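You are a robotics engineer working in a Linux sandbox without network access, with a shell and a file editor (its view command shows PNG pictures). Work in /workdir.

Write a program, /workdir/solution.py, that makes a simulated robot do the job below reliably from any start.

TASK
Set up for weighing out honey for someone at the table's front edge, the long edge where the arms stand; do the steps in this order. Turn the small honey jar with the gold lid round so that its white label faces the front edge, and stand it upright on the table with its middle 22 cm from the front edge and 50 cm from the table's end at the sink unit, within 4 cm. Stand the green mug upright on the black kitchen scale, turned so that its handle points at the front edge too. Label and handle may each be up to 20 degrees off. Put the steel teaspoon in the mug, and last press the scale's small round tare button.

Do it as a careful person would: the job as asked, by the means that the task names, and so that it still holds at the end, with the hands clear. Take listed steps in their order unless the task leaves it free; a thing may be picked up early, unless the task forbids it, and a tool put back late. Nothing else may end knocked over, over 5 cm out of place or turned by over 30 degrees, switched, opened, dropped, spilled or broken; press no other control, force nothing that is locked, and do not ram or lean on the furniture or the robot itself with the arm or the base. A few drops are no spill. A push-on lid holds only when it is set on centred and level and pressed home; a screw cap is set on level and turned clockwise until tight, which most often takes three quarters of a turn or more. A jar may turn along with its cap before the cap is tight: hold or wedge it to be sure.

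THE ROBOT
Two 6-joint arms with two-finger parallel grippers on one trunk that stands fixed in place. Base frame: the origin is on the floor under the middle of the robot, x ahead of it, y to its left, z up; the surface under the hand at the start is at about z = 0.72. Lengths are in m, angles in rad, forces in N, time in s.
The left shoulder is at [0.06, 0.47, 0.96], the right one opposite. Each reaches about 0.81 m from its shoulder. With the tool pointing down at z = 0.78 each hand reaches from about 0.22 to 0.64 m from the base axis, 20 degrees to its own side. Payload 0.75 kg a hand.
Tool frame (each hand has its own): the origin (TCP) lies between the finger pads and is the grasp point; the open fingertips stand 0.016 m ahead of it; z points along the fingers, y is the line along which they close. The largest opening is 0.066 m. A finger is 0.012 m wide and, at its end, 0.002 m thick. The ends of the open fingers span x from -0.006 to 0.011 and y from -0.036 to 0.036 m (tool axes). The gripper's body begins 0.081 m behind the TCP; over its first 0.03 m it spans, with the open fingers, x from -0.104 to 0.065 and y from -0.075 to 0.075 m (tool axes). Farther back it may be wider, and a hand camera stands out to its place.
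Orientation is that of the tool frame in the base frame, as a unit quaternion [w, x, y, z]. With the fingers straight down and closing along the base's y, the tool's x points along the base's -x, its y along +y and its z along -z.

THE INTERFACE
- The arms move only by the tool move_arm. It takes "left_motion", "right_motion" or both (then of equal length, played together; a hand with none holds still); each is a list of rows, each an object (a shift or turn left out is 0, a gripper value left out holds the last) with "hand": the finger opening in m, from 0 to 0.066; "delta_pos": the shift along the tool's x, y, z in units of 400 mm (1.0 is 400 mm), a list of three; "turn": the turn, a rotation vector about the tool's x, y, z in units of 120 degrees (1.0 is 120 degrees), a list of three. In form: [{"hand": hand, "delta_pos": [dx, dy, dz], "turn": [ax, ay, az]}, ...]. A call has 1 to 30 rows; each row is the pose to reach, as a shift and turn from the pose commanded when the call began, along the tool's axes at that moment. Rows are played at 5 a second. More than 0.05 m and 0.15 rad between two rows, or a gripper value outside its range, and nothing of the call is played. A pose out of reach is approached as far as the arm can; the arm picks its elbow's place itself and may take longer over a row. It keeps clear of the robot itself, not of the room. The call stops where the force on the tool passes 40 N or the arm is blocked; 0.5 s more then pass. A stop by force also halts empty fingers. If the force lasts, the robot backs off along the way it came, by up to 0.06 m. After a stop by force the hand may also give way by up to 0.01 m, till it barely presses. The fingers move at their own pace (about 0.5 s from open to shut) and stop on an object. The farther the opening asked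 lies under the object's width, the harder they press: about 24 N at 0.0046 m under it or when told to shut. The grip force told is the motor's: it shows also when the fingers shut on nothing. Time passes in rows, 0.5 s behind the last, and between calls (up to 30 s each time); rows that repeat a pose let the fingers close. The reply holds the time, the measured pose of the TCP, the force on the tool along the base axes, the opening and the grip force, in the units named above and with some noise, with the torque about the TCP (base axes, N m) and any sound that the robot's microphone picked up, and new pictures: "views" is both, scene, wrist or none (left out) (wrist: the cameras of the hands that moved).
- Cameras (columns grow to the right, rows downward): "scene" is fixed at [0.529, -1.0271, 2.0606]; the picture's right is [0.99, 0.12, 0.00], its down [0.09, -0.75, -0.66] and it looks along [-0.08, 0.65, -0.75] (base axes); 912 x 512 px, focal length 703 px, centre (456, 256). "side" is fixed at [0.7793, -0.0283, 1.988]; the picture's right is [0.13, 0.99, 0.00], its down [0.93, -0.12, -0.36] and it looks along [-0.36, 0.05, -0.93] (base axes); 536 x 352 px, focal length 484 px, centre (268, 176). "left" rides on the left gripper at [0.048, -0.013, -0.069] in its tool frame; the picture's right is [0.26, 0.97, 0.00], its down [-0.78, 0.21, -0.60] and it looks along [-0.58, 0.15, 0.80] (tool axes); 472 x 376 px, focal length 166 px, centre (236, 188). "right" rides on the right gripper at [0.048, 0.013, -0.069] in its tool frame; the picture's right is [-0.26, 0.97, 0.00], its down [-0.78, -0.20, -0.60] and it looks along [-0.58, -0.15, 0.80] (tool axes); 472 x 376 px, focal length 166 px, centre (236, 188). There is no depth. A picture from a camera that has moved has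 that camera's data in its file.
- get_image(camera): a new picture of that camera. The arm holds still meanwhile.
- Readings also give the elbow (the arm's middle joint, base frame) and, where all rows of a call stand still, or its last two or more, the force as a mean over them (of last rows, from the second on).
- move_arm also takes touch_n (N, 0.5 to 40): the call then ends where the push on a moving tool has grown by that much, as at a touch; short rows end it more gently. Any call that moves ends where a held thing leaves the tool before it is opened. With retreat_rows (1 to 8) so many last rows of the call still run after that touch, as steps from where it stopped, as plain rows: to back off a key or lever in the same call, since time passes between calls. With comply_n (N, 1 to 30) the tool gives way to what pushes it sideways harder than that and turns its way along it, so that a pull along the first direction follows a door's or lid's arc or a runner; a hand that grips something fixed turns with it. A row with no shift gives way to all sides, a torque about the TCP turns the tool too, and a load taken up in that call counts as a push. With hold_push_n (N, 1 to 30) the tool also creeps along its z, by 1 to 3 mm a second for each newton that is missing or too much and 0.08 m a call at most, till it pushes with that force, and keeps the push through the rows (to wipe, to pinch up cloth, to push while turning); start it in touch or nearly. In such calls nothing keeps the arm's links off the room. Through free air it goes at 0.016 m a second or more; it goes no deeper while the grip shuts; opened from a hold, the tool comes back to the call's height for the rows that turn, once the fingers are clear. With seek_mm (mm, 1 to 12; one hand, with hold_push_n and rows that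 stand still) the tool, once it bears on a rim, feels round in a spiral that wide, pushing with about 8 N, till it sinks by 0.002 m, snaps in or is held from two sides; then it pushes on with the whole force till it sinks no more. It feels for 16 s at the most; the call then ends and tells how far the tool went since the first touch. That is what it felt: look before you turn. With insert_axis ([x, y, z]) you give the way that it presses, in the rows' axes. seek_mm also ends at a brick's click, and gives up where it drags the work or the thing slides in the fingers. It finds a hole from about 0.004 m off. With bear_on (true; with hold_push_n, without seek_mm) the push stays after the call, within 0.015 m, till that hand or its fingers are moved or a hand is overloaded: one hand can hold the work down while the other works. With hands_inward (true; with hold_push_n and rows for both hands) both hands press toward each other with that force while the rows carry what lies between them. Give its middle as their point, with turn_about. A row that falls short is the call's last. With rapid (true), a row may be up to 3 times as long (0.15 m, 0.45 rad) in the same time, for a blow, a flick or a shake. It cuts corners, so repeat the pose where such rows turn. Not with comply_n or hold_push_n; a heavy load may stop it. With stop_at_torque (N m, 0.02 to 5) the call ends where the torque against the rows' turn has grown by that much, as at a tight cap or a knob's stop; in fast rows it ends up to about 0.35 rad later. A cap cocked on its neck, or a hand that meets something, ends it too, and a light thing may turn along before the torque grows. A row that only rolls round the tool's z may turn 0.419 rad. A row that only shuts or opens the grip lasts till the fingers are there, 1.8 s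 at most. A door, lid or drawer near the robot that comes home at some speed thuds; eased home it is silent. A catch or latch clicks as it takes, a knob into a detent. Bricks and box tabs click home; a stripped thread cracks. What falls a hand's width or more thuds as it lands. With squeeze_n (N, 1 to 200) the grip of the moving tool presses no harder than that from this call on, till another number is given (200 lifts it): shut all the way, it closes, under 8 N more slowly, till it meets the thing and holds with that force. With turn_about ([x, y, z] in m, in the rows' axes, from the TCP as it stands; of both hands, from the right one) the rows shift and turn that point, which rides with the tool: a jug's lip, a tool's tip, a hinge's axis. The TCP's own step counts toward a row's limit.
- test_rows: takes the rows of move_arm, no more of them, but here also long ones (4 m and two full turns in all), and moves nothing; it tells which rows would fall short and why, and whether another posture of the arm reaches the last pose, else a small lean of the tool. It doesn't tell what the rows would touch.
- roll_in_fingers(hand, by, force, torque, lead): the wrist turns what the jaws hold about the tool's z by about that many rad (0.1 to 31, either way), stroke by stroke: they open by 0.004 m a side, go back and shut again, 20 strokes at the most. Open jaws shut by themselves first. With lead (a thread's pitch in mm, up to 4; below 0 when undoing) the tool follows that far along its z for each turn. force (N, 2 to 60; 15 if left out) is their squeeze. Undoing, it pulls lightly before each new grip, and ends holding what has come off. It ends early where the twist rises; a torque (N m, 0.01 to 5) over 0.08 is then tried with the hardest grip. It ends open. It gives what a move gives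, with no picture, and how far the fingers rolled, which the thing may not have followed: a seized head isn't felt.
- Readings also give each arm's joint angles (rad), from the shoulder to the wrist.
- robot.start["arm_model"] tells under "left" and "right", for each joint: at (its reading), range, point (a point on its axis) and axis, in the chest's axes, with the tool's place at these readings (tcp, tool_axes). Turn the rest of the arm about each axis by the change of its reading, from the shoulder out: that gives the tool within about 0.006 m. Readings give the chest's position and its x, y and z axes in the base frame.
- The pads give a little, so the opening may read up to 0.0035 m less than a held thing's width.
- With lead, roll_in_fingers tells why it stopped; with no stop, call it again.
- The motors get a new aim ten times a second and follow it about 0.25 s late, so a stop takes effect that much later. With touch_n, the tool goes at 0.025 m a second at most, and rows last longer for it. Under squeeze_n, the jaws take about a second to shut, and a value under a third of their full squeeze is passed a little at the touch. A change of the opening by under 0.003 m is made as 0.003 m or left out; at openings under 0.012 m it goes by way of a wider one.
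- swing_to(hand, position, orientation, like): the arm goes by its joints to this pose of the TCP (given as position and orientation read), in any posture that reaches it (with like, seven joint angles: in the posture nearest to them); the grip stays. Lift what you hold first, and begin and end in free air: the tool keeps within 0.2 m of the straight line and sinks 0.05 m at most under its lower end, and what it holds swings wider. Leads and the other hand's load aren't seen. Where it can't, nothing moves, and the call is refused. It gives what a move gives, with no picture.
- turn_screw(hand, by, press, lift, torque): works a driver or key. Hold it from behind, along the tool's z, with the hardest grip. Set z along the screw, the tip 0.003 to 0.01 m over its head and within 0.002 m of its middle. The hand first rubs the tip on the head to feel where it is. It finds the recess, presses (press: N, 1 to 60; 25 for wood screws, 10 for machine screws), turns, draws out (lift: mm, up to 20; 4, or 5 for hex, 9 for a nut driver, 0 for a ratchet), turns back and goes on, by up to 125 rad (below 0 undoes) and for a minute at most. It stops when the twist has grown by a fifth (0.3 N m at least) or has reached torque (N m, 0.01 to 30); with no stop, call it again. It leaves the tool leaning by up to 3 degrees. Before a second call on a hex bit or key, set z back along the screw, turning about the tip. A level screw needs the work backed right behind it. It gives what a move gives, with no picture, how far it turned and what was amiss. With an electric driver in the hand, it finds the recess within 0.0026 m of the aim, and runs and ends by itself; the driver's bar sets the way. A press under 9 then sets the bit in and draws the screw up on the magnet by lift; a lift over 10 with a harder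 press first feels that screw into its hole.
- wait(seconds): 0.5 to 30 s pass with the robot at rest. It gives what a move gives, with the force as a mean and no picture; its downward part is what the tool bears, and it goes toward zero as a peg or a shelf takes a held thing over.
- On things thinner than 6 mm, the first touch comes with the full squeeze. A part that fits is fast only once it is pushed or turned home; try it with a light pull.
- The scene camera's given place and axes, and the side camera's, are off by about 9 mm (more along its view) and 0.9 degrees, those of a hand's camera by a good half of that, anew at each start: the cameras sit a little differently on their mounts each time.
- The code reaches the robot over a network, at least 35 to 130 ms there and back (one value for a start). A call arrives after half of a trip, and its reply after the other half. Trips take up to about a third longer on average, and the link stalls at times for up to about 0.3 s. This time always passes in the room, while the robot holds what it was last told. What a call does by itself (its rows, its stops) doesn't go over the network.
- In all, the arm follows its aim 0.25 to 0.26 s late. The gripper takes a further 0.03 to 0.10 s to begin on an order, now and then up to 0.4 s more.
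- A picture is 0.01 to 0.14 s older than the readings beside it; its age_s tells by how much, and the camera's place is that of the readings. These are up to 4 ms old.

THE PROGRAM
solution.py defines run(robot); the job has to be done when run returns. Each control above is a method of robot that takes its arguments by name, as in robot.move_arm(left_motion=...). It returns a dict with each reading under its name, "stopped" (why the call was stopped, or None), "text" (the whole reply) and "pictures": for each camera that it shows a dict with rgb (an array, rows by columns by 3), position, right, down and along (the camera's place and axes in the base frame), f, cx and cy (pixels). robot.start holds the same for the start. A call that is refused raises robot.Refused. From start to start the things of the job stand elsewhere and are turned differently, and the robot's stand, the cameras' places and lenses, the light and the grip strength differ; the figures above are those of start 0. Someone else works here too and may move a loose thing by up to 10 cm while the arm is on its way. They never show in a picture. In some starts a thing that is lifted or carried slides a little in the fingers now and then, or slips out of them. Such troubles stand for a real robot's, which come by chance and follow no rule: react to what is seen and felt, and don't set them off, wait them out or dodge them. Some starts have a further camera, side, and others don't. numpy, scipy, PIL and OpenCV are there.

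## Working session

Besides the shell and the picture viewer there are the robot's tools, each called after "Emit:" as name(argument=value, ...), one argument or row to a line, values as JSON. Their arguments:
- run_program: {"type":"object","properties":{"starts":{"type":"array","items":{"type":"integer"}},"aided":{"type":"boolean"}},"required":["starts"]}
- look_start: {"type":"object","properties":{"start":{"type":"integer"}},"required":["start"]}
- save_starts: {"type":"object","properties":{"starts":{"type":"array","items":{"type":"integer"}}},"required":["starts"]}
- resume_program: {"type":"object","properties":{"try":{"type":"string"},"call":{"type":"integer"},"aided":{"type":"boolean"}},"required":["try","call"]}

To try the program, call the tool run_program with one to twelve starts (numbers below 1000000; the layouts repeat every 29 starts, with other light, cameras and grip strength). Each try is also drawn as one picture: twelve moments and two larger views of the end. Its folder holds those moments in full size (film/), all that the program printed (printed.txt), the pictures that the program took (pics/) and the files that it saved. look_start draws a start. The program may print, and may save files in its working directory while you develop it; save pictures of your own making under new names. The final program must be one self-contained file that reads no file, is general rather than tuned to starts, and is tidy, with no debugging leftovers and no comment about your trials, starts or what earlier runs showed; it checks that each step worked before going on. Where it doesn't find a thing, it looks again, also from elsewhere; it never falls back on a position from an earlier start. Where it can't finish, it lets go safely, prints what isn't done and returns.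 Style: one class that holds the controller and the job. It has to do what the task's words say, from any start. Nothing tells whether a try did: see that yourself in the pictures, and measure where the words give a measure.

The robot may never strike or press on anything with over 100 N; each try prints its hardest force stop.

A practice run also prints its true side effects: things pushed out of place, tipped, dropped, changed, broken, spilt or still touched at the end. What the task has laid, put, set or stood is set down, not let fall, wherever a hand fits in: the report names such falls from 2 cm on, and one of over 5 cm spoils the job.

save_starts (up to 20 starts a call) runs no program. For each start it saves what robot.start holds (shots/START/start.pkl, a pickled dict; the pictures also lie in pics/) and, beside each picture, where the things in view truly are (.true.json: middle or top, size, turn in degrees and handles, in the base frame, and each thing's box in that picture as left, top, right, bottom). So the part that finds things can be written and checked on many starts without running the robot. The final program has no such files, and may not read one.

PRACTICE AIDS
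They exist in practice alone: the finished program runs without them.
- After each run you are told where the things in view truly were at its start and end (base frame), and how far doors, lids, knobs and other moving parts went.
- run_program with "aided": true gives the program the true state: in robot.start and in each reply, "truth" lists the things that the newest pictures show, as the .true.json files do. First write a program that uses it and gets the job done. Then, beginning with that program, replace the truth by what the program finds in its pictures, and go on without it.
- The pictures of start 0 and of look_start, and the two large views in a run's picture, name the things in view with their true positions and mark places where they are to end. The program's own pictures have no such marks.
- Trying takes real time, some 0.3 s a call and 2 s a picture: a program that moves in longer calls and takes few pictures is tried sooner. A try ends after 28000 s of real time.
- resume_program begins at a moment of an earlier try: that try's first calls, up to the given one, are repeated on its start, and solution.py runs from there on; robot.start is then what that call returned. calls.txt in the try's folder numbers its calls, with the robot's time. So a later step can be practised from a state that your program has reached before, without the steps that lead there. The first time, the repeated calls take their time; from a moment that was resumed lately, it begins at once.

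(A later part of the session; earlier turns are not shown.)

```bash
cd /workdir && cat src/f_control.py
```

```text
class HoneySetup:
    """The controller of both arms and the job. A step that doesn't go as planned raises RuntimeError."""

    def __init__(self, robot):
        self.robot, self.reading = robot, robot.start
        self.arms = {side: make_arm(robot.start, side) for side in HANDS}
        self.errors = {name: self.arms[name].error if name in HANDS else np.zeros(6)
                       for name in robot.start["pictures"]}
        self.wood = {}
        self.places = {"robot": np.zeros(4)}
        self.unsure = set()
        self.failed_grips = []
        self.sightings = []

    def persist(self, tries, action, *arguments):
        """Do something, and after a trouble do it again."""
        for _ in range(tries - 1):
            try:
                return action(*arguments)
            except RuntimeError as trouble:
                print(f"Trying again: {trouble}")
        return action(*arguments)

    # ------------------------------------------------------------ moving an arm

    def read_pose(self, arm):
        w, x, y, z = self.reading[arm.side + "_orientation"]
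        return pose(Rotation.from_quat([x, y, z, w]).as_matrix(), self.reading[arm.side + "_position"])

    def joints(self, arm):
        return inverse(arm, self.read_pose(arm))

    def tool(self, arm):
        return true_pose(arm, self.joints(arm))

    def width(self, arm):
        return self.reading[arm.side + "_grip_width"]

    def clicked(self):
        return "click" in self.reading["text"]

    def at_rest(self, arm):
        """The command in the middle of the friction, under which the arm neither creeps nor presses."""
        return self.joints(arm) + friction(arm, self.joints(arm), 0)

    def anchor(self, arm):
        """Rows are steps from the last command, so that has to be known: set it outright, in free air."""
        command = self.at_rest(arm)
        target = forward(arm, command)[0]
        x, y, z, w = Rotation.from_matrix(target[:3, :3]).as_quat()
        arm.command, arm.adrift = self.joints(arm), False
        try:
            self.reading = self.robot.swing_to(hand=arm.side, position=target[:3, 3].tolist(), orientation=[w, x, y, z],
                                               like=self.reading[arm.side + "_joint angles"])
        except self.robot.Refused:
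            return
        arm.command = self.joints(arm) if self.reading["stopped"] else command

    def send(self, arm, commands):
        """Play joint commands as rows, split where they lie too far apart."""
        if arm.adrift:
            self.anchor(arm)
        steps = [arm.command]
        for command in commands:
            step = np.linalg.inv(forward(arm, steps[-1])[0]) @ forward(arm, command)[0]
            parts = int(max(length(step[:3, 3]) / 0.044, length(rotation_vector(step)) / 0.135)) + 1
            steps += list(np.linspace(steps[-1], command, parts + 1)[1:])
        for chunk in np.array_split(np.array(steps[1:]), (len(steps) - 2) // 22 + 1):
            moves = np.linalg.inv(forward(arm, arm.command)[0]) @ forward(arm, chunk)[0]
            rows = [{"hand": arm.opening, "delta_pos": (move[:3, 3] / 0.4).tolist(),
                     "turn": (rotation_vector(move) / (120 * DEG)).tolist()} for move in moves]
            try:
                self.reading = self.robot.move_arm(**{arm.side + "_motion": rows})
            except self.robot.Refused as refusal:
                raise RuntimeError(refusal) from None
            arm.command = chunk[-1]
            if self.reading["stopped"]:
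                arm.adrift = True
                raise RuntimeError(self.reading["stopped"])

    def follow(self, arm, path, in_air=True):
        """Go along a path of joint readings, each joint's command leading by its friction, and learn that lead."""
        lead, commands = np.zeros(6), []
        if in_air:
            path = in_stairs(arm, np.vstack([self.joints(arm), path]))
        for joints, step in zip(path, np.diff(np.vstack([self.joints(arm), path]), axis=0)):
            lead = np.clip(lead + step / 0.0015, -1, 1)
            commands.append(joints + friction(arm, joints, lead))
        self.send(arm, commands)
        short, most = np.clip(path[-1] - self.joints(arm), -0.012, 0.012), 0.015 + 0.04 * arm.load
        arm.trim = np.clip(arm.trim + 0.6 * short * [lead == -1, lead == 1], -most, most)

    def line(self, arm, target, step=0.012, tolerance=None):
        """Move the tool straight to a pose; with a tolerance, go on till it is that near."""
        path = joints_for(arm, straight(self.tool(arm), target, step))
        if not playable(arm, path, min(slack(arm, self.joints(arm)), 0) - 0.03):
            raise RuntimeError("out of reach")
        self.follow(arm, path)
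        for _ in range(4 if tolerance else 0):
            if length(self.miss(arm, target)) > tolerance:
                self.follow(arm, path[-1:])

    def miss(self, arm, target):
        """Where the fingertips are, in the axes of the pose that they should have."""
        return carry(np.linalg.inv(target) @ self.tool(arm), [TIP])[0] - TIP

    def lower(self, arm, depth, press):
        """Go down in small steps till the hand trails by `press` more than in free air, or something clicks."""
        start = self.tool(arm)
        path = joints_for(arm, shifted(start, -np.arange(0, depth + press, 0.002)[:, None] * UP))
        lead = friction(arm, path[0], np.clip((path[-1] - path[0]) / 0.008, -1, 1))
        trails = []
        for count, joints in enumerate(path):
            self.send(arm, [joints + lead])
            trails.append(self.tool(arm)[2, 3] - start[2, 3] + 0.002 * count)
            if trails[-1] - np.clip(min(trails[2:], default=0), 0, 0.003) > press or self.clicked():
                return

    def relax(self, arm):
        self.send(arm, [self.at_rest(arm)])

    def set_opening(self, arm, opening):
        """Move the fingers, with the arm bearing on nothing."""
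        self.send(arm, [self.joints(arm) + friction(arm, self.joints(arm), -0.4 * np.array([0, 1, 1, 0, 0, 0]))] * 2)
        arm.opening = opening
        self.send(arm, [arm.command] * 5)

    def travel(self, arm, goal, load=None):
        """Go to these joint readings, as high up as it takes to stay clear of everything."""
        for other in self.arms.values():
            if other is not arm and length(self.joints(other) - self.home(other)) > 0.2 and length(goal - self.home(arm)) > 0:
                self.travel(other, self.home(other))
        here = self.joints(arm)
        opening = max(arm.opening, self.width(arm))
        wanted = min(0.03, room(self.places, arm, np.array([here, goal]), opening, load=load).min() - 0.003)
        best, most = None, -np.inf
        for first, second in sorted(product(np.arange(0, 0.61, 0.15), repeat=2), key=sum):
            path = joint_path([here, bent(arm, here, -first), bent(arm, goal, -second), goal])
            least = room(self.places, arm, path, opening, load=load).min()
            if slack(arm, path).min() > min(0, slack(arm, here) - 0.01) and least > most:
                best, most = path, least
            if most >= wanted:
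                break
        if most < min(wanted, 0.01):
            raise RuntimeError("no free way")
        self.follow(arm, best)

    def home(self, arm):
        return joints_for(arm, tool_pose(np.array([0.26, 0.45 * arm.sign, 1.07]), -0.9 * arm.sign, 0.0))

    def park(self):
        for arm in self.arms.values():
            if length(self.joints(arm) - self.home(arm)) > 0.2:
                self.persist(3, self.travel, arm, self.home(arm))

    # ------------------------------------------------------------ looking

    def snap(self, name):
        """A new picture as a view."""
        arm = self.arms.get(name)
        if arm:
            self.relax(arm)
        picture = self.robot.get_image(camera=name)["pictures"][name]
        axes = Rotation.from_matrix(np.transpose([picture["right"], picture["down"], picture["along"]])).as_matrix()
        view = Record(name=name, arm=arm, rgb=np.float32(picture["rgb"]), f=picture["f"],
                      centre=np.array([picture["cx"], picture["cy"]]) - 0.5, mount=pose(axes, picture["position"]))
        if arm:
            view.joints, view.opening = self.joints(arm), self.width(arm)
            view.mount = np.linalg.inv(self.read_pose(arm)) @ view.mount
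        self.prepare(view)
        return view

    def prepare(self, view):
        view.pose = camera_pose(view, self.errors[view.name])
        view.clear = clear_of_fingers(view)
        if view.name in self.wood:
            add_colours(view, self.wood[view.name])

    def survey(self, turn=0.0):
        """Views of the whole table, from both hands and from the fixed cameras. A turn gives other views."""
        views = []
        for arm in self.arms.values():
            arm.opening = OPEN
            for x, y, z, yaw, tilt in SURVEY:
                joints = joints_for(arm, tool_pose(np.array([x, y * arm.sign, z]), (yaw + turn) * arm.sign, tilt))
                if slack(arm, joints) > 0:
                    self.persist(3, self.travel, arm, joints)
                    views.append(self.snap(arm.side))
        self.park()
        return views + [self.snap(name) for name in self.errors if name not in HANDS]

    def calibrate(self, views):
        """Find the errors of arms and cameras. True if both hands are well tied in."""
        by_camera = {name: [view for view in views if view.name == name] for name in self.errors}
        outlines = {}
        for side, arm in self.arms.items():
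            outlines[side] = find_fingers(by_camera[side])
            arm.error[12:] = least_squares(
                lambda shift: finger_misfit(by_camera[side][0], outlines[side], np.append(arm.error[:12], shift)),
                np.zeros(3), loss="soft_l1", x_scale=0.001).x
        for step, search, only_wood in ((0.004, 22, False), (0.004, 8, False), (0.0015, 12, True), (0.0015, 4, True)):
            for name, own in by_camera.items():
                for view in own:
                    self.prepare(view)
                self.wood[name] = wood_colour(own)
                for view in own:
                    add_colours(view, self.wood[name])
            matches = adjust_cameras(views, self.errors, outlines, step, search, only_wood)
        for side, arm in self.arms.items():
            arm.fingers = least_squares(lambda shift: finger_misfit(by_camera[side][0], outlines[side], arm.error, shift),
                                        np.zeros(3), loss="soft_l1", x_scale=0.001).x
        for view in views:
            self.prepare(view)
        return all(matches[side] > 300 and len(outlines[side][0]) > 40 for side in HANDS)

    def floor(self, places):
        """The height of what a thing at each place would stand on."""
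        if "scale" not in self.places:
            return TABLE
        points = np.column_stack([places[:, :2], np.full(len(places), TABLE + 0.001)])
        return TABLE + SCALE_TOP * (distance_to(SOLIDS["scale"], self.places["scale"], points) < 0)

    def search(self, name, views, near, span):
        return locate(views, name, near[:2], np.broadcast_to(span, 2), self.floor if name in HANDLING else lambda _: TABLE)

    def spot(self, name, views, near=None, span=0.13):
        """A thing's place if the views show it well, near a place or anywhere; else None."""
        if near is None:
            near, span = ((0.25, -0.4), (0.1, 0.3)) if name == "table" else ((0.52, 0.05), (0.28, 0.62))
        found = self.search(name, views, near, span)
        return found if found.score > CONVINCING[name] else None

    def look_around(self, point, count, slant=0.0):
        """Yield close views of a point, each from another side, with the tool tilted by about slant."""
        yaw, tilt, distance = spread(np.arange(-180, 180, 15) * DEG, np.arange(-10, 41, 10) * DEG, [0.13, 0.18]).T
        tools = tool_pose(point, yaw, tilt) @ ahead(-distance[:, None])
        merits = -2 * np.abs(tilt - slant) - 3 * distance
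        for _ in range(count):
            options = []
            for arm in self.arms.values():
                joints = joints_for(arm, tools)
                free = (slack(arm, joints) > 0.08) & (room(self.places, arm, joints, OPEN) > 0.035)
                merit = np.where(free, merits - 0.12 * length(joints - self.joints(arm)), -np.inf)
                merit -= 0.5 * (length(self.joints(arm) - self.home(arm)) < 0.2)
                options.append((merit.max(), merit.argmax(), arm, joints))
            merit, best, arm, joints = max(options, key=lambda option: option[0])
            if merit == -np.inf:
                return
            arm.opening = OPEN
            self.persist(3, self.travel, arm, joints[best])
            yield self.snap(arm.side)
            merits = merits - np.maximum(np.cos(1.6 * np.minimum(np.abs(wrap(yaw - yaw[best])), 1)), 0)

    def find(self, name):
        """Measure a thing's place anew: from nearby, or else by surveys of the table. Gives the close views."""
        for turn in (0, 0.4, None):
            views, expected = [], self.places[name]
            for view in self.look_around(expected[:3] + 0.06 * UP * (name != "spoon"), 4, 28 * DEG * (name == "jar")):
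                views.append(view)
                found = self.spot(name, views, expected) if len(views) > 1 else None
                if found and found.seen > 0.5 and found.doubt < 12 * DEG:
                    self.places[name] = found.place
                    self.unsure.discard(name)
                    return views
            if turn is not None:
                self.note(self.survey(turn), [name])
        raise RuntimeError(f"the {name} is not to be seen")

    def note(self, views, names):
        """Note the places of those things that a survey shows."""
        for name in names:
            found = self.spot(name, views)
            if found:
                self.places[name] = found.place

    def find_all(self):
        """Calibrate and find everything, from more sides if need be."""
        views, calibrated = [], False
        for turn in (0, 0.4, -0.4):
            newest = self.survey(turn)
            views += newest
            calibrated = self.calibrate(views)
            self.note(newest, FIXED + LOOSE)
            if calibrated and all(name in self.places for name in FIXED + LOOSE):
                break
        missing = [name for name in ("table", *LOOSE) if name not in self.places]
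        if missing or not calibrated:
            raise RuntimeError(f"the {missing[0]} is not to be seen" if missing else "the cameras don't agree")
        self.places["sink unit"] = self.places["table"]

    def glance(self, busy=None):
        """Look with the cameras that are at rest whether anything was moved; if so, it has to be found anew."""
        views = [self.snap(name) for name in self.errors if not busy or name != busy.arm.side]
        for name in LOOSE:
            if name in self.places and (not busy or name != busy.name):
< truncated lines 298-317 >
...self.places["table"]
        middle = carry(standing(table), [JAR_GOAL]) if name == "jar" else carry(standing(self.places["scale"]), [PAN])
        return np.append(middle[0], table[3] + np.pi)

    def free_around(self, name, frames):
        """How near a thing at these poses would be to the others."""
        points = carry(frames, body_points(name)) + 0.001 * UP
        return np.min([distance_to(SOLIDS[other], place, points).min(-1) for other, place in self.places.items()
                       if other not in (name, "table")], 0)

    def merits(self, arm, name, frames, lift=0.04):
        """For each pose of a thing and each grip: up to 1 with room and reach to spare, and -inf if it can't be done."""
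        tools = frames[:, None] @ grips(name)[0]
        joints = joints_for(arm, np.stack([tools, tools @ ahead(-HANDLING[name].back), shifted(tools, lift * UP)]))
        reach = np.where(np.abs(joints - joints[0]).max((0, -1)) < 1, slack(arm, joints).min(0), 0)
        space = np.zeros_like(reach)
        touching = (name, "table", "scale")
        space[reach > 0.03] = room({**self.places, name: self.places[name] - 9 * np.eye(4)[2]}, arm, joints[:2, reach > 0.03],
                                   HANDLING[name].opening, touching).min(0)
        merit = (np.minimum(reach / 0.3, 1) + np.minimum(space / 0.03, 1)) / 2 - 1.2 * np.maximum(1.1 - joints[0, ..., 2], 0)
        return np.where((reach > 0.03) & (space > 0.008), merit, -np.inf)

    def carry_way(self, arm, name, grip, start, end):
        """The lowest free way on which a thing gets from a place to a pose upright; or None.

        What is too heavy for the shoulder so far out is slid along the table.
        """
        turn, handling = wrap(bearing(end[:3, 0]) - start[3]), HANDLING[name]
        lifts = (LIFT, 0.035, 0.0) if name == "jar" and start[2] == end[2, 3] else (LIFT, 0.035)
        for lift, bulge, turn in product(lifts, (0, 0.04, -0.04, 0.08, -0.08), (turn, turn - 2 * np.pi * np.sign(turn))):
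            height = max(start[2], end[2, 3]) + lift
            frames = upright_way(np.array([*start[:2], height, start[3]]), np.array([*end[:2, 3], height, start[3] + turn]), bulge)
            path = joints_for(arm, frames @ grip)
            if (playable(arm, path) and (lift == 0 or can_lift(arm, path, handling.mass)) and room(
                    self.places, arm, path, handling.opening, load=Record(name=name, grip=grip)).min() > 0.012):
                return Record(path=path, slides=lift == 0)
        return None

    def plan(self, name):
        """The best next move of a thing: to its goal, or else to a free place from which the goal can be reached."""
        tools, grip_costs = grips(name)
        goals, goal_costs = self.goals(name)
        if name == "jar":
            goal_costs = goal_costs + np.where(self.free_around(name, goals) > 0.008, 0, np.inf)
        start = standing(self.places[name][None])
        taking = {side: self.merits(arm, name, start)[0] - grip_costs for side, arm in self.arms.items()}
        for failed in self.failed_grips:
            if failed.name == name:
                taking[failed.arm.side] -= 0.3 * np.exp(-length(rotation_vector(np.linalg.inv(failed.grip) @ tools)) ** 2 / 0.2)
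        ending = {side: self.merits(arm, name, goals, INSERT if name == "spoon" else 0.04) - goal_costs[:, None]
                  for side, arm in self.arms.items()}
        direct = {side: taking[side] + ending[side] for side in HANDS}
        move = self.best_move(name, goals, direct, name == "spoon")
        if move and move.merit > 0.9:
            return move
        corner = standing(self.places["table"])
        spots = carry(corner, spread(np.arange(0.1, 0.33, 0.055), np.arange(0.11, 0.8, 0.06), [0]))
        spots = np.vstack([spots, self.places[name][:3]] + ([self.goal(name)[:3]] if name == "jar" else []))
        stages = standing(np.array([np.append(spot, yaw) for spot in spots for yaw in np.arange(-180, 180, 30) * DEG]))
        stages = stages[self.free_around(name, stages) > 0.03]
        there = {side: self.merits(arm, name, stages) for side, arm in self.arms.items()}
        onward = np.max([(there[side] - grip_costs + ending[side].max(0)).max(1) for side in HANDS], 0)
        detour = length(stages[:, :3, 3] - start[0, :3, 3]) + length(stages[:, :3, 3] - goals[0, :3, 3])
        staged = self.best_move(name, stages, {side: (taking[side] + there[side] + (onward - detour)[:, None]) / 2 - 0.3
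                                               for side in HANDS}, False)
        moves = [each for each in (move, staged) if each]
        if not moves:
            raise RuntimeError(f"no way to move the {name}")
        return max(moves, key=lambda each: each.merit)

    def best_move(self, name, ends, merits, into_mug):
        merits = np.array([merits[side] for side in HANDS])
        tools = grips(name)[0]
        for index in np.argsort(-merits, axis=None)[:150]:
            side, end, grip = np.unravel_index(index, merits.shape)
            arm = self.arms[HANDS[side]]
            if merits.flat[index] > -np.inf and (
                    into_mug or self.carry_way(arm, name, tools[grip], self.places[name], ends[end])):
                return Record(name=name, arm=arm, grip=tools[grip], end=ends[end], merit=merits.flat[index], into_mug=into_mug)
        return None

    # ------------------------------------------------------------ making a move

    def take(self, move):
        """Look at the thing from just before the grip, reach for it and shut the fingers on it."""
        name, arm, handling = move.name, move.arm, HANDLING[move.name]
        place = self.places[name]
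        arm.opening = OPEN
        self.persist(3, self.travel, arm, joints_for(arm, standing(place) @ move.grip @ ahead(-handling.back)))
        self.glance(move)
        found = self.spot(name, [self.snap(arm.side)], place, 0.03)
        off = found.place - place if found else np.ones(4)
        if length(off[:2]) > 0.012 or name != "jar" and abs(wrap(off[3])) > 15 * DEG + (found.doubt if found else 0):
            raise RuntimeError(f"the {name} is not where it was")
        place += off * [1, 1, 0, name == "spoon"]
        target = standing(place) @ move.grip
        self.failed_grips.append(move)
        arm.opening = handling.opening
        self.line(arm, target @ ahead(-0.022), 0.008, 0.0015)
        if name == "spoon":
            self.line(arm, shifted(target, 0.008 * UP), 0.005, 0.002)
            self.lower(arm, 0.012, 0.002)
        else:
            self.line(arm, target, 0.005, 0.002)
        if length(self.miss(arm, target)) > 0.006:
            raise RuntimeError(f"the fingers don't get to the {name}")
        self.persist(2, self.set_opening, arm, 0.0)
        self.check_grip(move)
        self.failed_grips.pop()
        arm.load = handling.mass

    def holds(self, move):
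        least, most = HANDLING[move.name].widths
        return move.arm.opening == 0 and least <= self.width(move.arm) <= most

    def check_grip(self, move):
        if not self.holds(move):
            raise RuntimeError(f"the {move.name} is not in the grip")

    def set_down(self, move, end):
        """Carry the thing low and upright, and lower it till it stands."""
        name, arm = move.name, move.arm
        held = self.tool(arm) @ np.linalg.inv(move.grip)
        way = self.carry_way(arm, name, move.grip, np.array([*held[:2, 3], self.places[name][2], bearing(held[:3, 0])]), end)
        if not way:
            raise RuntimeError("no free way")
        if way.slides:
            arm.load *= 0.2
            self.follow(arm, way.path, False)
        else:
            self.line(arm, true_pose(arm, way.path[0]), 0.007, 0.005)
            self.check_grip(move)
            self.follow(arm, way.path)
            self.check_grip(move)
            if end[2, 3] > TABLE:
                self.glance(move)
            self.line(arm, shifted(end, 0.014 * UP) @ move.grip, 0.006, 0.004)
        self.places[name] = np.append(end[:3, 3], bearing(end[:3, 0]))
        self.lower(arm, 0.02, 0.002 if name == "spoon" else 0.004)

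    def insert(self, move):
        """Bring the spoon over the mug, bowl down, and lower it till its tip is on the floor."""
        arm = move.arm
        self.line(arm, shifted(self.tool(arm), 0.035 * UP), 0.007)
        self.check_grip(move)
        self.snap(arm.side)
        self.travel(arm, joints_for(arm, shifted(move.end, INSERT * UP) @ move.grip), move)
        self.check_grip(move)
        self.snap(arm.side)
        self.glance(move)
        self.line(arm, shifted(move.end, 0.03 * UP) @ move.grip, 0.008, 0.003)
        self.line(arm, move.end @ move.grip, 0.005, 0.003)
        self.snap(arm.side)
        self.places["spoon"] = self.places["mug"] * [1, 1, 1, 0]

    def give_back(self, move):
        """After a trouble, set down what is still in the grip: where it came from, or else right here."""
        arm, place = move.arm, self.places[move.name]
        if not self.holds(move):
            place[:2] = (self.tool(arm) @ np.linalg.inv(move.grip))[:2, 3]
            return
        try:
            if move.into_mug:
                self.travel(arm, joints_for(arm, shifted(standing(place), LIFT * UP) @ move.grip), move)
            self.set_down(move, standing(place))
        except RuntimeError:
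            if self.holds(move):
                self.lower(arm, 0.2, 0.004)

    def let_go(self, move):
        arm, handling = move.arm, HANDLING[move.name]
        arm.load, arm.trim = 0.0, np.zeros((2, 6))
        if self.width(arm) > 0.001:
            self.persist(4, self.set_opening, arm, handling.opening)
        self.persist(3, self.line, arm, self.tool(arm) @ ahead(-handling.back), 0.007)

    def make(self, move):
        """Make a move, or as much of it as works, and end with the hand free."""
        try:
            self.take(move)
            if move.into_mug:
                self.insert(move)
            else:
                self.set_down(move, move.end)
        except RuntimeError:
            if move.arm.load:
                self.give_back(move)
            raise
        finally:
            self.unsure.add(move.name)
            self.let_go(move)

    # ------------------------------------------------------------ the job

    def look_again(self):
        """Find anew what may have moved."""
        for name in LOOSE:
            if name in self.unsure and not (name == "spoon" and self.spoon_is_in_mug()):
                self.find(name)

    def spoon_is_in_mug(self):
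        """Look into the mug if the spoon was last near it."""
        if length((self.places["spoon"] - self.places["mug"])[:2]) > 0.15:
            return False
        self.places["spoon in mug"] = self.places["mug"]
        if not shows_spoon_in(self.find("mug"), self.places["mug"]):
            del self.places["spoon in mug"]
            return False
        self.unsure.discard("spoon")
        del self.places["spoon"]
        return True

    def in_place(self, name):
        if name == "spoon":
            return name not in self.places
        off = self.places[name] - self.goal(name)
        return length(off[:3]) < 0.028 and abs(wrap(off[3])) < (17 if self.in_place("spoon") else 9) * DEG

    def put(self, name):
        """Move a thing till it is seen in its place."""
        for _ in range(3):
            self.look_again()
            if self.in_place(name):
                return
            self.make(self.plan(name))
        raise RuntimeError(f"the {name} is not yet in its place")

    def way_to_button(self):
        """The arm and the turn of its tool that press the tare button with the most room."""
        yaw, tilt = spread(np.arange(-180, 180, 15) * DEG, np.array([-20, -10, 0, 10, 20, 30]) * DEG).T
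        tools = tool_pose(carry(standing(self.places["scale"]), [BUTTON])[0], yaw, tilt)
        options = []
        for arm in self.arms.values():
            joints = joints_for(arm, np.stack([tools, shifted(tools, 0.05 * UP)]))
            space = np.minimum(room(self.places, arm, joints[0], 0, ("scale", "table")), room(self.places, arm, joints[1], OPEN))
            merit = np.minimum(slack(arm, joints).min(0) / 0.3, 1) + np.minimum(space / 0.03, 1) * 2 - np.abs(tilt)
            merit[(slack(arm, joints).min(0) < 0.03) | (space < 0.005)] = -np.inf
            options.append((merit.max(), arm, tools[merit.argmax()]))
        merit, arm, tool = max(options, key=lambda option: option[0])
        if merit == -np.inf:
            raise RuntimeError("no room at the tare button")
        return arm, tool

    def tare(self):
        """Press the button with shut fingers, harder each time, till the display shows zero."""
        self.look_again()
        arm, tool = self.way_to_button()
        for press in (0.006, 0.01, 0.014):
            arm.opening = OPEN
            self.travel(arm, joints_for(arm, shifted(tool, 0.05 * UP)))
            panel = self.spot("panel", [self.snap(arm.side)], self.places["scale"], 0.012)
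            if not panel:
                self.unsure.add("scale")
                raise RuntimeError("the tare button is not where it was")
            target = shifted(tool, carry(standing(panel.place), [BUTTON])[0] - carry(tool, [TIP])[0])
            self.set_opening(arm, 0.0)
            self.line(arm, shifted(target, 0.025 * UP), 0.008, 0.0015)
            self.line(arm, shifted(target, 0.01 * UP), 0.005, 0.0015)
            try:
                self.lower(arm, 0.016, press)
                clicked = self.clicked()
            finally:
                self.line(arm, shifted(target, 0.05 * UP), 0.008)
            self.set_opening(arm, OPEN)
            mug = carry(standing(self.places["mug"]), np.vstack([body_points("mug"), MUG_HANDLE + 0.008 * Y, MUG_HANDLE - 0.008 * Y]))
            zero = shows_zero(without(self.snap(arm.side), mug), panel.place)
            if zero or zero is None and clicked:
                return
        raise RuntimeError("the scale doesn't show zero")

    def do(self):
        """Do the steps in their order, and again if the last look finds something moved. Gives those left undone."""
        steps = {"turn the jar and stand it in its place": lambda: self.put("jar"),
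                 "stand the mug on the scale": lambda: self.put("mug"),
                 "put the spoon in the mug": lambda: self.put("spoon"),
                 "press the tare button": self.tare}
        undone = list(steps)

        def one_round():
            undone[:] = steps
            for step in steps.values():
                self.persist(5, step)
                undone.pop(0)
            self.park()
            self.glance()

        try:
            self.find_all()
            self.persist(2, one_round)
        except Exception as trouble:
            print(f"Giving up: {trouble}. Not done: {'; '.join(undone) or 'the last check'}.")
            self.park()
```

```bash
cd /workdir && sed -n 292,322p src/f_control.py && cat src/e_plan.py
```

```text
    def glance(self, busy=None):
        """Look with the cameras that are at rest whether anything was moved; if so, it has to be found anew."""
        views = [self.snap(name) for name in self.errors if not busy or name != busy.arm.side]
        for name in LOOSE:
            if name in self.places and (not busy or name != busy.name):
                here, best = (self.search(name, views, self.places[name], span) for span in (0.005, 0.13))
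                known = [self.places[name]] + [place for other, place in self.sightings if other == name]
                if best.score > max(0.6 * CONVINCING[name], here.score + 0.15) and length((known - best.place)[:, :2]).min() > 0.015:
                    self.sightings.append((name, best.place))
                    self.unsure.add(name)
        if self.unsure:
            raise RuntimeError(f"the {min(self.unsure)} is not where it was")

    # ------------------------------------------------------------ planning a move

    def goals(self, name):
        """Poses in which a thing may end, and their costs."""
        if name == "spoon":
            return spoon_in_mug(self.places["mug"])
        offsets = spread(*[np.arange(-2, 3) * (0.011 if name == "jar" else 0.008)] * 2, [0], [0])
        offsets = offsets[length(offsets) < 0.023]
        return standing(self.goal(name) + offsets), 25 * length(offsets)

    def goal(self, name):
        table = self.places["table"]
        middle = carry(standing(table), [JAR_GOAL]) if name == "jar" else carry(standing(self.places["scale"]), [PAN])
        return np.append(middle[0], table[3] + np.pi)

    def free_around(self, name, frames):
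        """How near a thing at these poses would be to the others."""


# ---------------------------------------------------------------- room to move, and ways to grip

def prism(middle, top, half=(0, 0), radius=0.0, wall=None):
    """An upright block with rounded corners, or with a wall only, in its thing's axes."""
    return Record(middle=np.array(middle), top=top, half=np.array(half), radius=radius, wall=wall)


SOLIDS = {"table": [prism((0, 0), 0, (3, 3))],
          "sink unit": [prism((0.5, -0.51), 0.185, (0.365, 0.5))],
          "robot": [prism((0, 0), 0.84, (0.18, 0.6))],
          "kettle": [prism((0, 0), 0.22, radius=0.09), prism((0.11, 0), 0.225, (0.025, 0.025), 0.022)],
          "kettle base": [prism((0, 0), 0.025, radius=0.088)],
          "scale": [prism((0, 0), SCALE_TOP, SCALE_HALF[:2] - 0.02, 0.02)],
          "jar": [prism((0, 0), JAR_HEIGHT, radius=JAR_RADIUS)],
          "mug": [prism((0, 0), MUG_HEIGHT, radius=0.0365, wall=0.003), prism((0.058, 0), 0.092, (0.012, 0), 0.008)],
          "spoon": [prism((0, 0), 0.014, (0.007, 0), 0.014), prism((-0.065, 0), 0.014, (0.047, 0), 0.005)],
          "spoon in mug": [prism((0, 0), 0.145, radius=0.06)]}


def body_points(name):
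    """Points on the outside of a thing that is carried."""
    if name == "spoon":
        return np.vstack([SPOON_HANDLE, circle(6) * [0.021, 0.0135, 0], SPOON_TIP])
    wall = np.vstack([(MUG_RADIUS if name == "mug" else JAR_RADIUS) * circle(12) + z * UP for z in (0, 0.06)])
    return np.vstack([wall, MUG_HANDLE]) if name == "mug" else wall


def distance_to(solids, place, points):
    """From points to a thing's solids; below 0 inside."""
    local = (points - place[:3]) @ about(2, place[3])
    distances = []
    for solid in solids:
        beyond = np.abs(local[..., :2] - solid.middle) - solid.half
        aside = length(np.maximum(beyond, 0)) + np.minimum(beyond.max(-1), 0) - solid.radius
        aside = aside if solid.wall is None else np.abs(aside) - solid.wall
        above = local[..., 2] - solid.top
        distances.append(np.hypot(np.maximum(aside, 0), np.maximum(above, 0)) + np.minimum(np.maximum(aside, above), 0))
    return np.min(distances, 0)


def room(places, arm, joints, opening, touching=(), load=None):
    """The least distance from the arm and its load to the things. The fingers may touch the things named."""
    tool = true_pose(arm, joints)
    _, elbow, wrist = forward(arm, joints)
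    corners = np.array([(x, y, z) for z, *box in FINGER_SLICES for x in box[:2] for y in box[2:]])
    fingers = carry(tool, np.vstack(on_fingers(corners, opening)))
    forearm = wrist[..., None, :] + np.linspace(0.2, 1, 5)[:, None] * (elbow - wrist)[..., None, :]
    balls, radii = np.concatenate([carry(tool, BODY[:, :3]), forearm], -2), np.append(BODY[:, 3], [0.04] * 5)
    least = np.full(joints.shape[:-1], np.inf)
    for name, place in places.items():
        if load and name == load.name:
            continue
        least = np.minimum(least, (distance_to(SOLIDS[name], place, balls) - radii).min(-1))
        if name not in touching:
            least = np.minimum(least, distance_to(SOLIDS[name], place, fingers).min(-1))
        if load and (name, load.name) != ("table", "jar"):
            held = carry(tool @ np.linalg.inv(load.grip), body_points(load.name))
            least = np.minimum(least, distance_to(SOLIDS[name], place, held).min(-1))
    return least


def ahead(distance):
    """A step along the fingers."""
    return pose(origin=distance * UP)


def grips(name):
    """Tool poses in a thing's axes (across the lid, astride the mug's wall, on the spoon's handle) and their costs."""
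    yaws = np.arange(-180, 180, 15) * DEG
    if name == "jar":
        yaw, tilt = spread(yaws, np.array([-12, 0, 12, 24, 35, 45, 55]) * DEG).T
        return tool_pose(0.091 * UP, yaw, tilt) @ ahead(0.006), 0.5 * np.abs(tilt - 12 * DEG)
    if name == "mug":
        wall, side, tilt = spread(yaws[np.abs(yaws) > 50 * DEG], [-np.pi / 2, np.pi / 2], np.array([-12, 0, 12, 24]) * DEG).T
        return tool_pose(0.0365 * heading(wall) + 0.083 * UP, wall + side, tilt) @ ahead(0.013), 0.8 * np.abs(tilt)
    along, yaw, tilt, roll = spread([SPOON_GRIP, SPOON_NECK], [np.pi, 0], np.array([-28, -15, 0, 15, 28]) * DEG,
                                    np.array([0, -20, 20, -35, 35]) * DEG).T
    axes = about(0, roll) @ tool_pose(np.zeros(3), yaw, tilt)[:, :3, :3]
    tips = np.outer(along, X) + np.outer(0.0052 * np.abs(np.sin(tilt)) + 0.011 * np.abs(np.sin(roll)), UP)
    toward_bowl = tilt * np.cos(yaw)
    return (pose(axes, tips - axes @ TIP), 0.3 * (28 * DEG - toward_bowl) + 0.25 * (yaw == 0)
            + np.where(along == SPOON_GRIP, 3, 0.6) * np.abs(roll))


def spoon_in_mug(mug):
    """Poses of the spoon with its tip on the mug's floor, leaning in any direction, and their costs."""
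    yaw, lean = spread(np.arange(-180, 180, 15) * DEG, np.array([18, 8, -12]) * DEG).T
    axes = about(2, yaw) @ about(1, np.pi / 2 - lean)
    tips = mug[:3] + 0.045 * np.tan(lean)[:, None] * heading(yaw) + MUG_FLOOR * UP
    return pose(axes, tips - axes @ SPOON_TIP), 0.5 * np.abs(lean - 18 * DEG)


def bent(arm, joints, shoulder, elbow=0.0):
    """The joints with shoulder and elbow bent down by these angles, and the tool turned as before."""
    tool, _, wrist = forward(arm, joints)
    return inverse(arm, shifted(tool, forward(arm, joints + [0, shoulder, elbow, 0, 0, 0])[2] - wrist))


def in_stairs(arm, path):
    """The path after its first point, with shoulder and elbow taking turns where the arm is stretched.

    If they slid against each other there, their friction would read as a collision.
    """
    corners = []
    for before, after in zip(path, path[1:]):
        step = (after - before)[1:3]
        if step.min() < -0.001 and step.max() > 0.001 and after[2] < 0.87 + 0.5 * arm.load:
            parts = int(-(step * [0.57, 0.3]).min() / 0.012) + 1
            rise = np.minimum(step / parts, 0) - 0.003
            for low, high in zip(np.linspace(before, after, parts + 1), np.linspace(before, after, parts + 1)[1:]):
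                corners += [bent(arm, low, *rise)] * 2 + [high] * 2
        else:
            corners.append(after)
    return np.array(corners)


def joint_path(corners, pace=0.085):
    """Straight from corner to corner in the joints."""
    legs = [a + eased(int(length((b - a) * [2.5, 2.5, 1.5, 1, 1, 1]) / pace) + 2)[:, None] * (b - a)
            for a, b in zip(corners, corners[1:]) if length(b - a) > 1e-3]
    return np.vstack(legs + [corners[-1]])


def straight(start, end, step=0.012):
    """Tool poses on the straight way between two."""
    turn = rotation_vector(np.linalg.inv(start) @ end)
    share = eased(int(max(length(end[:3, 3] - start[:3, 3]) / step, length(turn) / 0.06)) + 1)[:, None]
    return pose(start[:3, :3] @ Rotation.from_rotvec(share * turn).as_matrix(),
                start[:3, 3] + share * (end[:3, 3] - start[:3, 3]))


def upright_way(start, end, bulge):
    """Poses of a thing that is carried from one place to another in a curve, and turned on the way."""
    share = eased(int(max((length((end - start)[:3]) + abs(bulge)) / 0.016, abs(end[3] - start[3]) / 0.085)) + 2)[:, None]
    aside = bulge * np.append(heading(bearing(end - start) + np.pi / 2), 0)
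    return standing(start + share * (end - start) + np.sin(np.pi * share) * aside)


def playable(arm, path, least=0.0):
    return slack(arm, path).min() > least and np.abs(np.diff(path, axis=0)).max(initial=0) < 0.3
```

```bash
cd /workdir && cat src/d_find.py && cat devrun.py && cat build.sh ed.py sm.sh tr.sh
```

```text
# ---------------------------------------------------------------- finding things
# A shape is a table of probes. Each says: in this colour measure, this point of the thing stands out
# against these two others, for a camera on the side of this normal. `gap` sets how far apart they lie.
# Each function gives the probes that hold however the thing is turned, and then all of them.

def probes(points, first, second, normals, measure):
    return np.stack(np.broadcast_arrays(points, first, second, normals, measure), -2).reshape(-1, 5, 3)


def edge(points, across, normals, measure):
    return probes(points - across, points + across, points + 1.5 * across, normals, measure)


def ridge(points, across, normals, measure):
    return probes(points, points + across, points - across, normals, measure)


def circle(count):
    return heading(np.linspace(0, 2 * np.pi, count, endpoint=False))


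def outline(points, out, low, high, gap, measure):
    """The silhouette of an upright prism: its far upper and its near lower edge."""
    return np.vstack([edge(points + high * UP, gap * out, -out, measure),
                      edge(points + low * UP, gap * (out - UP), out, measure)])


def table_shape(gap):
    """From the corner of the front edge and the end at the sink unit."""
    along = np.linspace(0.02, 0.6, 12)[:, None]
    return (probes(0.02 * (X + Y), 0.02 * (Y - X), 0.02 * (X - Y), UP, -2 * BLUE),
            np.vstack([edge(1.4 * along * Y, -gap * X, UP, -3 * BLUE), edge(along * X, -gap * Y, UP, -3 * BLUE)]))


def panel_shape(gap):
    """The scale's display and button, from the scale's middle."""
    sides = np.array([[x, y, 0] for x in (-1, 1) for y in (-0.8, 0, 0.8)] + [[x, y, 0] for x in (-0.5, 0.5) for y in (-1, 1)])
    button = edge(BUTTON + 0.003 * circle(4), (0.003 + gap) * circle(4), UP, 2 * LIGHT)
    return button, np.vstack([button, edge(DISPLAY + sides * DISPLAY_HALF, gap * np.trunc(sides), UP, 2 * LIGHT)])


def scale_shape(gap):
    sides = np.array([point for share in (-0.7, 0, 0.7) for sign in (-1, 1) for point in ([sign, share, 0], [share, sign, 0])])
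    return (probes(0.065 * circle(12), 0.145 * circle(12), 0.15 * circle(12), UP, BLUE - LIGHT),
            np.vstack([outline(sides * SCALE_HALF, np.trunc(sides), 0.006, SCALE_TOP, gap, BLUE - LIGHT), panel_shape(gap)[1]]))


def kettle_shape(gap):
    lid = edge(0.062 * circle(16) + 0.2 * UP, (0.01 + gap) * circle(16), UP, BLUE - LIGHT)
    return lid, np.vstack([lid, ridge(KETTLE_HANDLE, (0.025 + gap) * Y, UP, BLUE - LIGHT)])


def kettle_base_shape(gap):
    return outline(0.085 * circle(16), circle(16), 0.004, 0.018, gap, BLUE - LIGHT), None


def jar_shape(gap):
    out = circle(32)
    return np.vstack([outline(0.029 * out, out, 0.086, 0.0965, gap, GREEN - 2 * BLUE),
                      probes(0.033 * out + 0.071 * UP, 0.097 * UP, 0.04 * out, out, -3 * GREEN)[::2]]), None


def mug_shape(gap):
    out = circle(24)
    rim, far = 0.036 * out + MUG_HEIGHT * UP, (0.002 + 1.3 * gap) * out
    return np.vstack([probes(rim, rim + far, rim + 1.5 * far, UP, LIGHT + 2 * BLUE - GREEN),
                      ridge(rim, far, UP, 2 * LIGHT),
                      probes(MUG_RADIUS * out + 0.06 * UP, rim, -rim * [1, 1, -1], out, 3 * GREEN)]), None


def spoon_shape(gap):
    """From the middle of the bowl, with the handle toward -x."""
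    out = circle(10)
    bowl = 0.01 * UP
    return (ridge(bowl, 0.027 * circle(8)[:4], UP, 2 * BLUE),
            np.vstack([ridge(SPOON_HANDLE, (0.005 + gap) * Y, UP, 3 * BLUE), edge(SPOON_HANDLE[0] - 0.005 * X, -2 * gap * X, UP, 3 * BLUE),
                       edge(bowl + out * [0.021, 0.0135, 0], 1.5 * gap * out, UP, 3 * BLUE)[out[:, 0] > -0.9]]))


# The shape of each thing, and the step of the search for it.
SHAPES = {"table": (table_shape, 0.012), "scale": (scale_shape, 0.012), "panel": (panel_shape, 0.004),
          "kettle": (kettle_shape, 0.012), "kettle base": (kettle_base_shape, 0.012),
          "jar": (jar_shape, 0.007), "mug": (mug_shape, 0.004), "spoon": (spoon_shape, 0.005)}


def likeness(views, shape, frames):
    """How well the views show the shape at each pose (at most 1), and how much of it they could see."""
    points = np.float32(np.insert(shape[:, :3].reshape(-1, 3), 3, 1, axis=1))
    normals, measures = np.float32(shape[:, 3]), np.float32(shape[:, 4])
    total, seen = np.zeros((2, len(frames)))
    for view in views:
        lens_matrix = np.array([[view.f, 0, view.centre[0]], [0, view.f, view.centre[1]], [0, 0, 1]])
        eye = np.float32(np.einsum("ni,nij->nj", view.pose[:3, 3] - frames[:, :3, 3], frames[:, :3, :3]))
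        matrices = np.float32(lens_matrix @ np.linalg.inv(view.pose)[:3] @ frames)
        for part in np.array_split(np.arange(len(frames)), len(frames) // 1000 + 1):
            u, v, depth = np.moveaxis(matrices[part], 1, 0) @ points.T
            depth = np.maximum(depth, 1e-4)
            values = cv2.remap(view.layers, u / depth, v / depth, cv2.INTER_LINEAR).reshape(len(part), -1, 3, 4)
            level = sum(values[..., k] * measures[:, k, None] for k in range(3))
            distance = length(eye[part])[:, None]
            facing = (eye[part] @ normals.T - (normals * points[::3, :3]).sum(1)) / distance
            weight = (values[..., 0, 3] * values[..., 1, 3] * values[..., 2, 3] * np.clip(4 * facing, 0, 1)
                      * np.minimum(view.f / distance / 600, 1) ** 2)
            total[part] += (weight * np.tanh(level[..., 0] - np.maximum(level[..., 1], level[..., 2]))).mean(1)
            seen[part] += weight.mean(1)
    return total / (seen + 0.05 * len(views) ** 0.5), seen


def standing(places):
    """Upright poses from rows of x, y, z and yaw."""
    return pose(about(2, places[..., 3]), places[..., :3])


def spread(*ranges):
    """All combinations of the values, as rows."""
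    return np.stack(np.meshgrid(*ranges, indexing="ij"), -1).reshape(-1, len(ranges))


def locate(views, name, near, span, floor):
    """Search the views for a thing within span of a place. floor gives the height on which it would stand."""
    make_shape, gap = SHAPES[name]
    core, whole = make_shape(gap)
    size = length(whole[:, 0, :2]).max() if whole is not None else np.inf
    places = spread(*(middle + np.arange(-half, half + gap, gap) for middle, half in zip(near, span)), [0], [0])
    places[:, 2] = floor(places)
    places = places[np.argsort(-likeness(views, core, standing(places))[0])[:150]]
    if whole is not None:
        turns = spread([0], [0], [0], np.arange(-np.pi, np.pi, 1.3 * gap / size))
        places = (places[:, None] + turns).reshape(-1, 4)
        scores, seen = np.reshape(likeness(views, whole, standing(places)), (2, -1, len(turns)))
        places = places[np.argsort(-scores * seen / (seen.max(1, keepdims=True) + 1e-6), axis=None)]
    place, five = places[0], np.linspace(-1, 1, 5)
    for gap in np.geomspace(gap, 0.0012, 4).tolist() + [0.0012]:
        core, whole = make_shape(gap)
        places = place + spread(five, five, [0], five / size if whole is not None else [0]) * gap * 0.7
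        place = places[likeness(views, core if whole is None else whole, standing(places))[0].argmax()]
    core, whole = make_shape(0.004)
    scores, seen = likeness(views, core if whole is None else whole, standing(place[None]))
    doubt = 0.0
    if name in ("jar", "mug"):
        place[3], doubt = (label_direction if name == "jar" else handle_direction)(views, place)
    return Record(place=place, score=scores[0], seen=seen[0], doubt=doubt)


def best_direction(out, fit, margin):
    """The middle of the directions that fit about best, and how far they stray from it."""
    good = bearing(out[fit > fit.max() - margin])
    middle = bearing(heading(good).sum(0))
    return middle, np.abs(wrap(good - middle)).max()


def shows_spoon_in(views, mug):
    """Whether a spoon's handle breaks the line of the mug's rim and stands out over it."""
    rim = np.array([0.0355, 0.0365, 0.0375])[:, None, None] * heading(np.array([0, 0.27, -0.27])) + MUG_HEIGHT * UP
    handle = np.linspace([0.042, 0, 0.105], [0.051, 0, 0.125], 4)
    shape = np.vstack([probes(rim[:, 0], rim[:, 1], rim[:, 2], UP, -3 * LIGHT),
                       ridge(handle, 0.009 * Y, UP, LIGHT + 2 * BLUE - GREEN)])
    return likeness(views, shape, pose(about(2, bearing(circle(180))), mug[:3]))[0].max() > CONVINCING["spoon in mug"]


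def shows_zero(view, scale):
    """Whether the scale's display has figures in its middle only, as with "0 g"; None if it is hidden."""
    cells = spread(np.linspace(-0.6, 0.6, 9), np.linspace(-0.8, 0.8, 33), [0]).reshape(9, 33, 3)
    layers = remap(view.layers, project(view, carry(standing(scale), DISPLAY + DISPLAY_HALF * cells)))
    ink = np.percentile(layers[..., 0], 85) - layers[..., 0].min(0)
    return None if layers[..., 3].min() < 0.9 else max(ink[:4].max(), ink[-4:].max()) < 0.5 * ink.max()


def label_direction(views, place):
    """Where the middle of the jar's label faces, and the doubt about it."""
    out = circle(120)
    wall = place[:3] + JAR_RADIUS * out + np.linspace(0.02, 0.055, 8)[:, None, None] * UP
    white, seen = np.zeros((2, len(out)))
    for view in views:
        eye = view.pose[:3, 3] - wall
        values = remap(view.layers, project(view, wall))
        weight = (values[..., 3] * np.clip(3 * (eye * out).sum(-1) / length(eye) - 0.7, 0, 1)
                  * np.minimum(view.f / length(eye) / 600, 1) ** 2)
        white += (weight * np.tanh(4 * (values[..., :3] @ (BLUE + GREEN + 0.3 * LIGHT) + 0.1))).mean(0)
        seen += weight.mean(0)
    return best_direction(out, np.where(out @ out.T > np.cos(LABEL_HALF), 1, -1) @ (white / (seen + 0.1)), 2)


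def handle_direction(views, place):
    """Where the mug's handle points, judged beside the mug's body only, and the doubt about it."""
    body = place[:3] + np.vstack([MUG_RADIUS * circle(16) + z * UP for z in (0, MUG_HEIGHT)])
    out = circle(180)
    handles = carry(pose(about(2, bearing(out)), place[:3]), MUG_HANDLE)
    green, seen = np.zeros((2, len(out)))
    for view in views:
        values = remap(without(view, body).layers, project(view, handles))
        weight = values[..., 3] * min(view.f / length(view.pose[:3, 3] - place[:3]) / 600, 1) ** 2
        green += (weight * np.tanh(8 * (values[..., :3] @ GREEN - 0.25))).mean(1)
        seen += weight.mean(1)
    return best_direction(out, green / (seen + 0.05), 0.35)


import pickle, traceback
DROPS=[]; SEED=0
def run(robot):
    np.set_printoptions(precision=1,suppress=True,linewidth=170)
    job=HoneySetup(robot); log=[]; lag=[]; out=[]; stack=[]
    drops=list(DROPS); rng=np.random.default_rng(int(abs(robot.start['left_position'][0])*1e5)+SEED)
    def say(*a): out.append('%6.1f %s'%(job.reading['time'],'  '*len(stack))+' '.join(str(x) for x in a))
    class Spy:
        start=robot.start; Refused=robot.Refused; n=0
        def move_arm(s,**k):
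            s.n+=1
            key=[x for x in k if x.endswith('_motion')][0]; rows=k[key]
            if drops and stack and stack[-1].startswith(drops[0]) and len(rows)>8 and rows[0]['hand']==0 and rng.random()<.6:
                drops.pop(0); rows=rows[:rng.integers(3,len(rows))]; last=dict(rows[-1]); rows[-1]['hand']=.066 if 'jar' in stack[-1] else .02
                r=robot.move_arm(**{key:rows+[rows[-1],last,last,last]}); r=dict(r); r['stopped']='dev drop'
            else: r=robot.move_arm(**k)
            if r['stopped']: say('STOP',r['stopped'])
            for line in r['text'].split('\n'):
                if 'sound' in line or 'heard' in line: say('SOUND',line)
            return r
        def swing_to(s,**k): s.n+=1; return robot.swing_to(**k)
        def wait(s,**k): s.n+=1; return robot.wait(**k)
        def get_image(s,camera):
            s.n+=1; r=robot.get_image(camera=camera); rd={k:v for k,v in job.reading.items() if k!='pictures'}
            if 'truth' in r: rd['truth']=r['truth']
            rd['stack']=list(stack); rd['places']={k:v.copy() for k,v in job.places.items()}
            log.append((camera,rd,r['pictures'][camera])); say('pic',len(log)-1,camera); return r
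    job.robot=Spy()
    def show(x):
        if isinstance(x,Record):
            if hasattr(x,'side'): return x.side
            if hasattr(x,'grip'):
                g=x.grip; return '<%s %s tilt %.0f yaw %.0f end %s merit %.2f>'%(x.name,x.arm.side,np.degrees(np.arcsin(g[2,0]*-1)),np.degrees(bearing(-g[:3,0])),np.append(x.end[:3,3]*1e3,bearing(x.end[:3,0])/DEG),x.merit)
            if hasattr(x,'score'): return '%s score %.2f seen %.2f doubt %.0f'%(x.place*[1e3,1e3,1e3,1/DEG],x.score,x.seen,getattr(x,'doubt',0)/DEG)
            return ''
        if isinstance(x,(str,bool,float,np.bool_)) or x is None: return str(x)
        return ''
    def wrapm(name):
        f=getattr(job,name)
        def g(*a,**k):
            head=name+' '+' '.join(show(x) for x in a); deep=name not in ('spot','line','lower','set_opening','plan','calibrate','travel')
            if deep: say(head,'call',job.robot.n); stack.append(head)
            n0=job.robot.n
            try: r=f(*a,**k)
            except Exception as e:
                say('TROUBLE in',name,e)
                if not isinstance(e,RuntimeError): out.append(traceback.format_exc())
                raise
            finally:
                if deep: stack.pop()
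            if name=='line': say(head,'miss',job.miss(a[0],a[1])*1e3,'calls',job.robot.n-n0,'w %.1f'%(job.width(a[0])*1e3))
            elif name=='lower': say(head,r,'tips',carry(job.tool(a[0]),[TIP])[0]*1e3,'F',job.reading[a[0].side+'_force'],'calls',job.robot.n-n0)
            elif name=='set_opening': say(head,'w %.1f'%(job.width(a[0])*1e3),'f',job.reading[a[0].side+'_finger_force'])
            elif name=='travel': say(head,'calls',job.robot.n-n0,'w %.1f'%(job.width(a[0])*1e3))
            elif not deep or r is not None and name!='survey': say(head,'->',show(r))
            return r
        setattr(job,name,g)
    for n in 'spot line lower set_opening plan calibrate travel find take set_down insert let_go put tare survey glance give_back make note look_again'.split():
        if hasattr(job,n): wrapm(n)
    f=job.follow
    def follow(arm,path,*a):
        j0=job.joints(arm); f(arm,path,*a); lag.append((arm.side,j0,path,arm.command.copy(),job.joints(arm),list(stack)))
    job.follow=follow
    try: job.do()
    except Exception: out.append(traceback.format_exc()); print(traceback.format_exc()[-300:])
    finally:
        pickle.dump(dict(start=robot.start,log=log,lag=lag),open('log.pkl','wb'))
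        pickle.dump(dict(errors=job.errors,fingers={s:a.fingers for s,a in job.arms.items()},wood=job.wood),open('cal.pkl','wb'))
        open('trace.txt','w').write('\n'.join(out)+'\n')
#!/bin/bash
cd /workdir; cat src/*.py > prog.py; cat prog.py "$@" > solution.py; python3 -m py_compile solution.py
def sub(f,a,b):
    f='/workdir/src/'+f+'.py'; s=open(f).read(); assert s.count(a)==1,(f,s.count(a),a); open(f,'w').write(s.replace(a,b))
def between(f,a,b,new):
    f='/workdir/src/'+f+'.py'; s=open(f).read(); assert s.count(a)==1,(f,s.count(a),a); i=s.index(a); j=s.index(b,i+len(a)) if b else len(s); open(f,'w').write(s[:i]+new+s[j:])
#!/bin/bash
for r in "$@"; do for d in /workdir/runs/$r*; do echo "== $(basename $d)"; grep -E "plan |STOP|TROUBLE in (make|find|tare|glance|plan|let_go|give_back|travel)|Error|survey" $d/trace.txt | sed -E 's/ the force on the tool passed.*/ F40/; s/  +/ /g; s/; the commanded pose.*//; s/^ //' | cut -c1-${W:-130}; done; done
#!/bin/bash
cut -c1-${W:-150} /workdir/runs/$1/trace.txt | grep -v -E ' pic | travel |spot (table|kettle)' | sed -E 's/<([a-z]+ [a-z]+)[^>]*> call/\1 call/; s/ the force on the tool passed.*/ F40/; s/  +/ /g'
```

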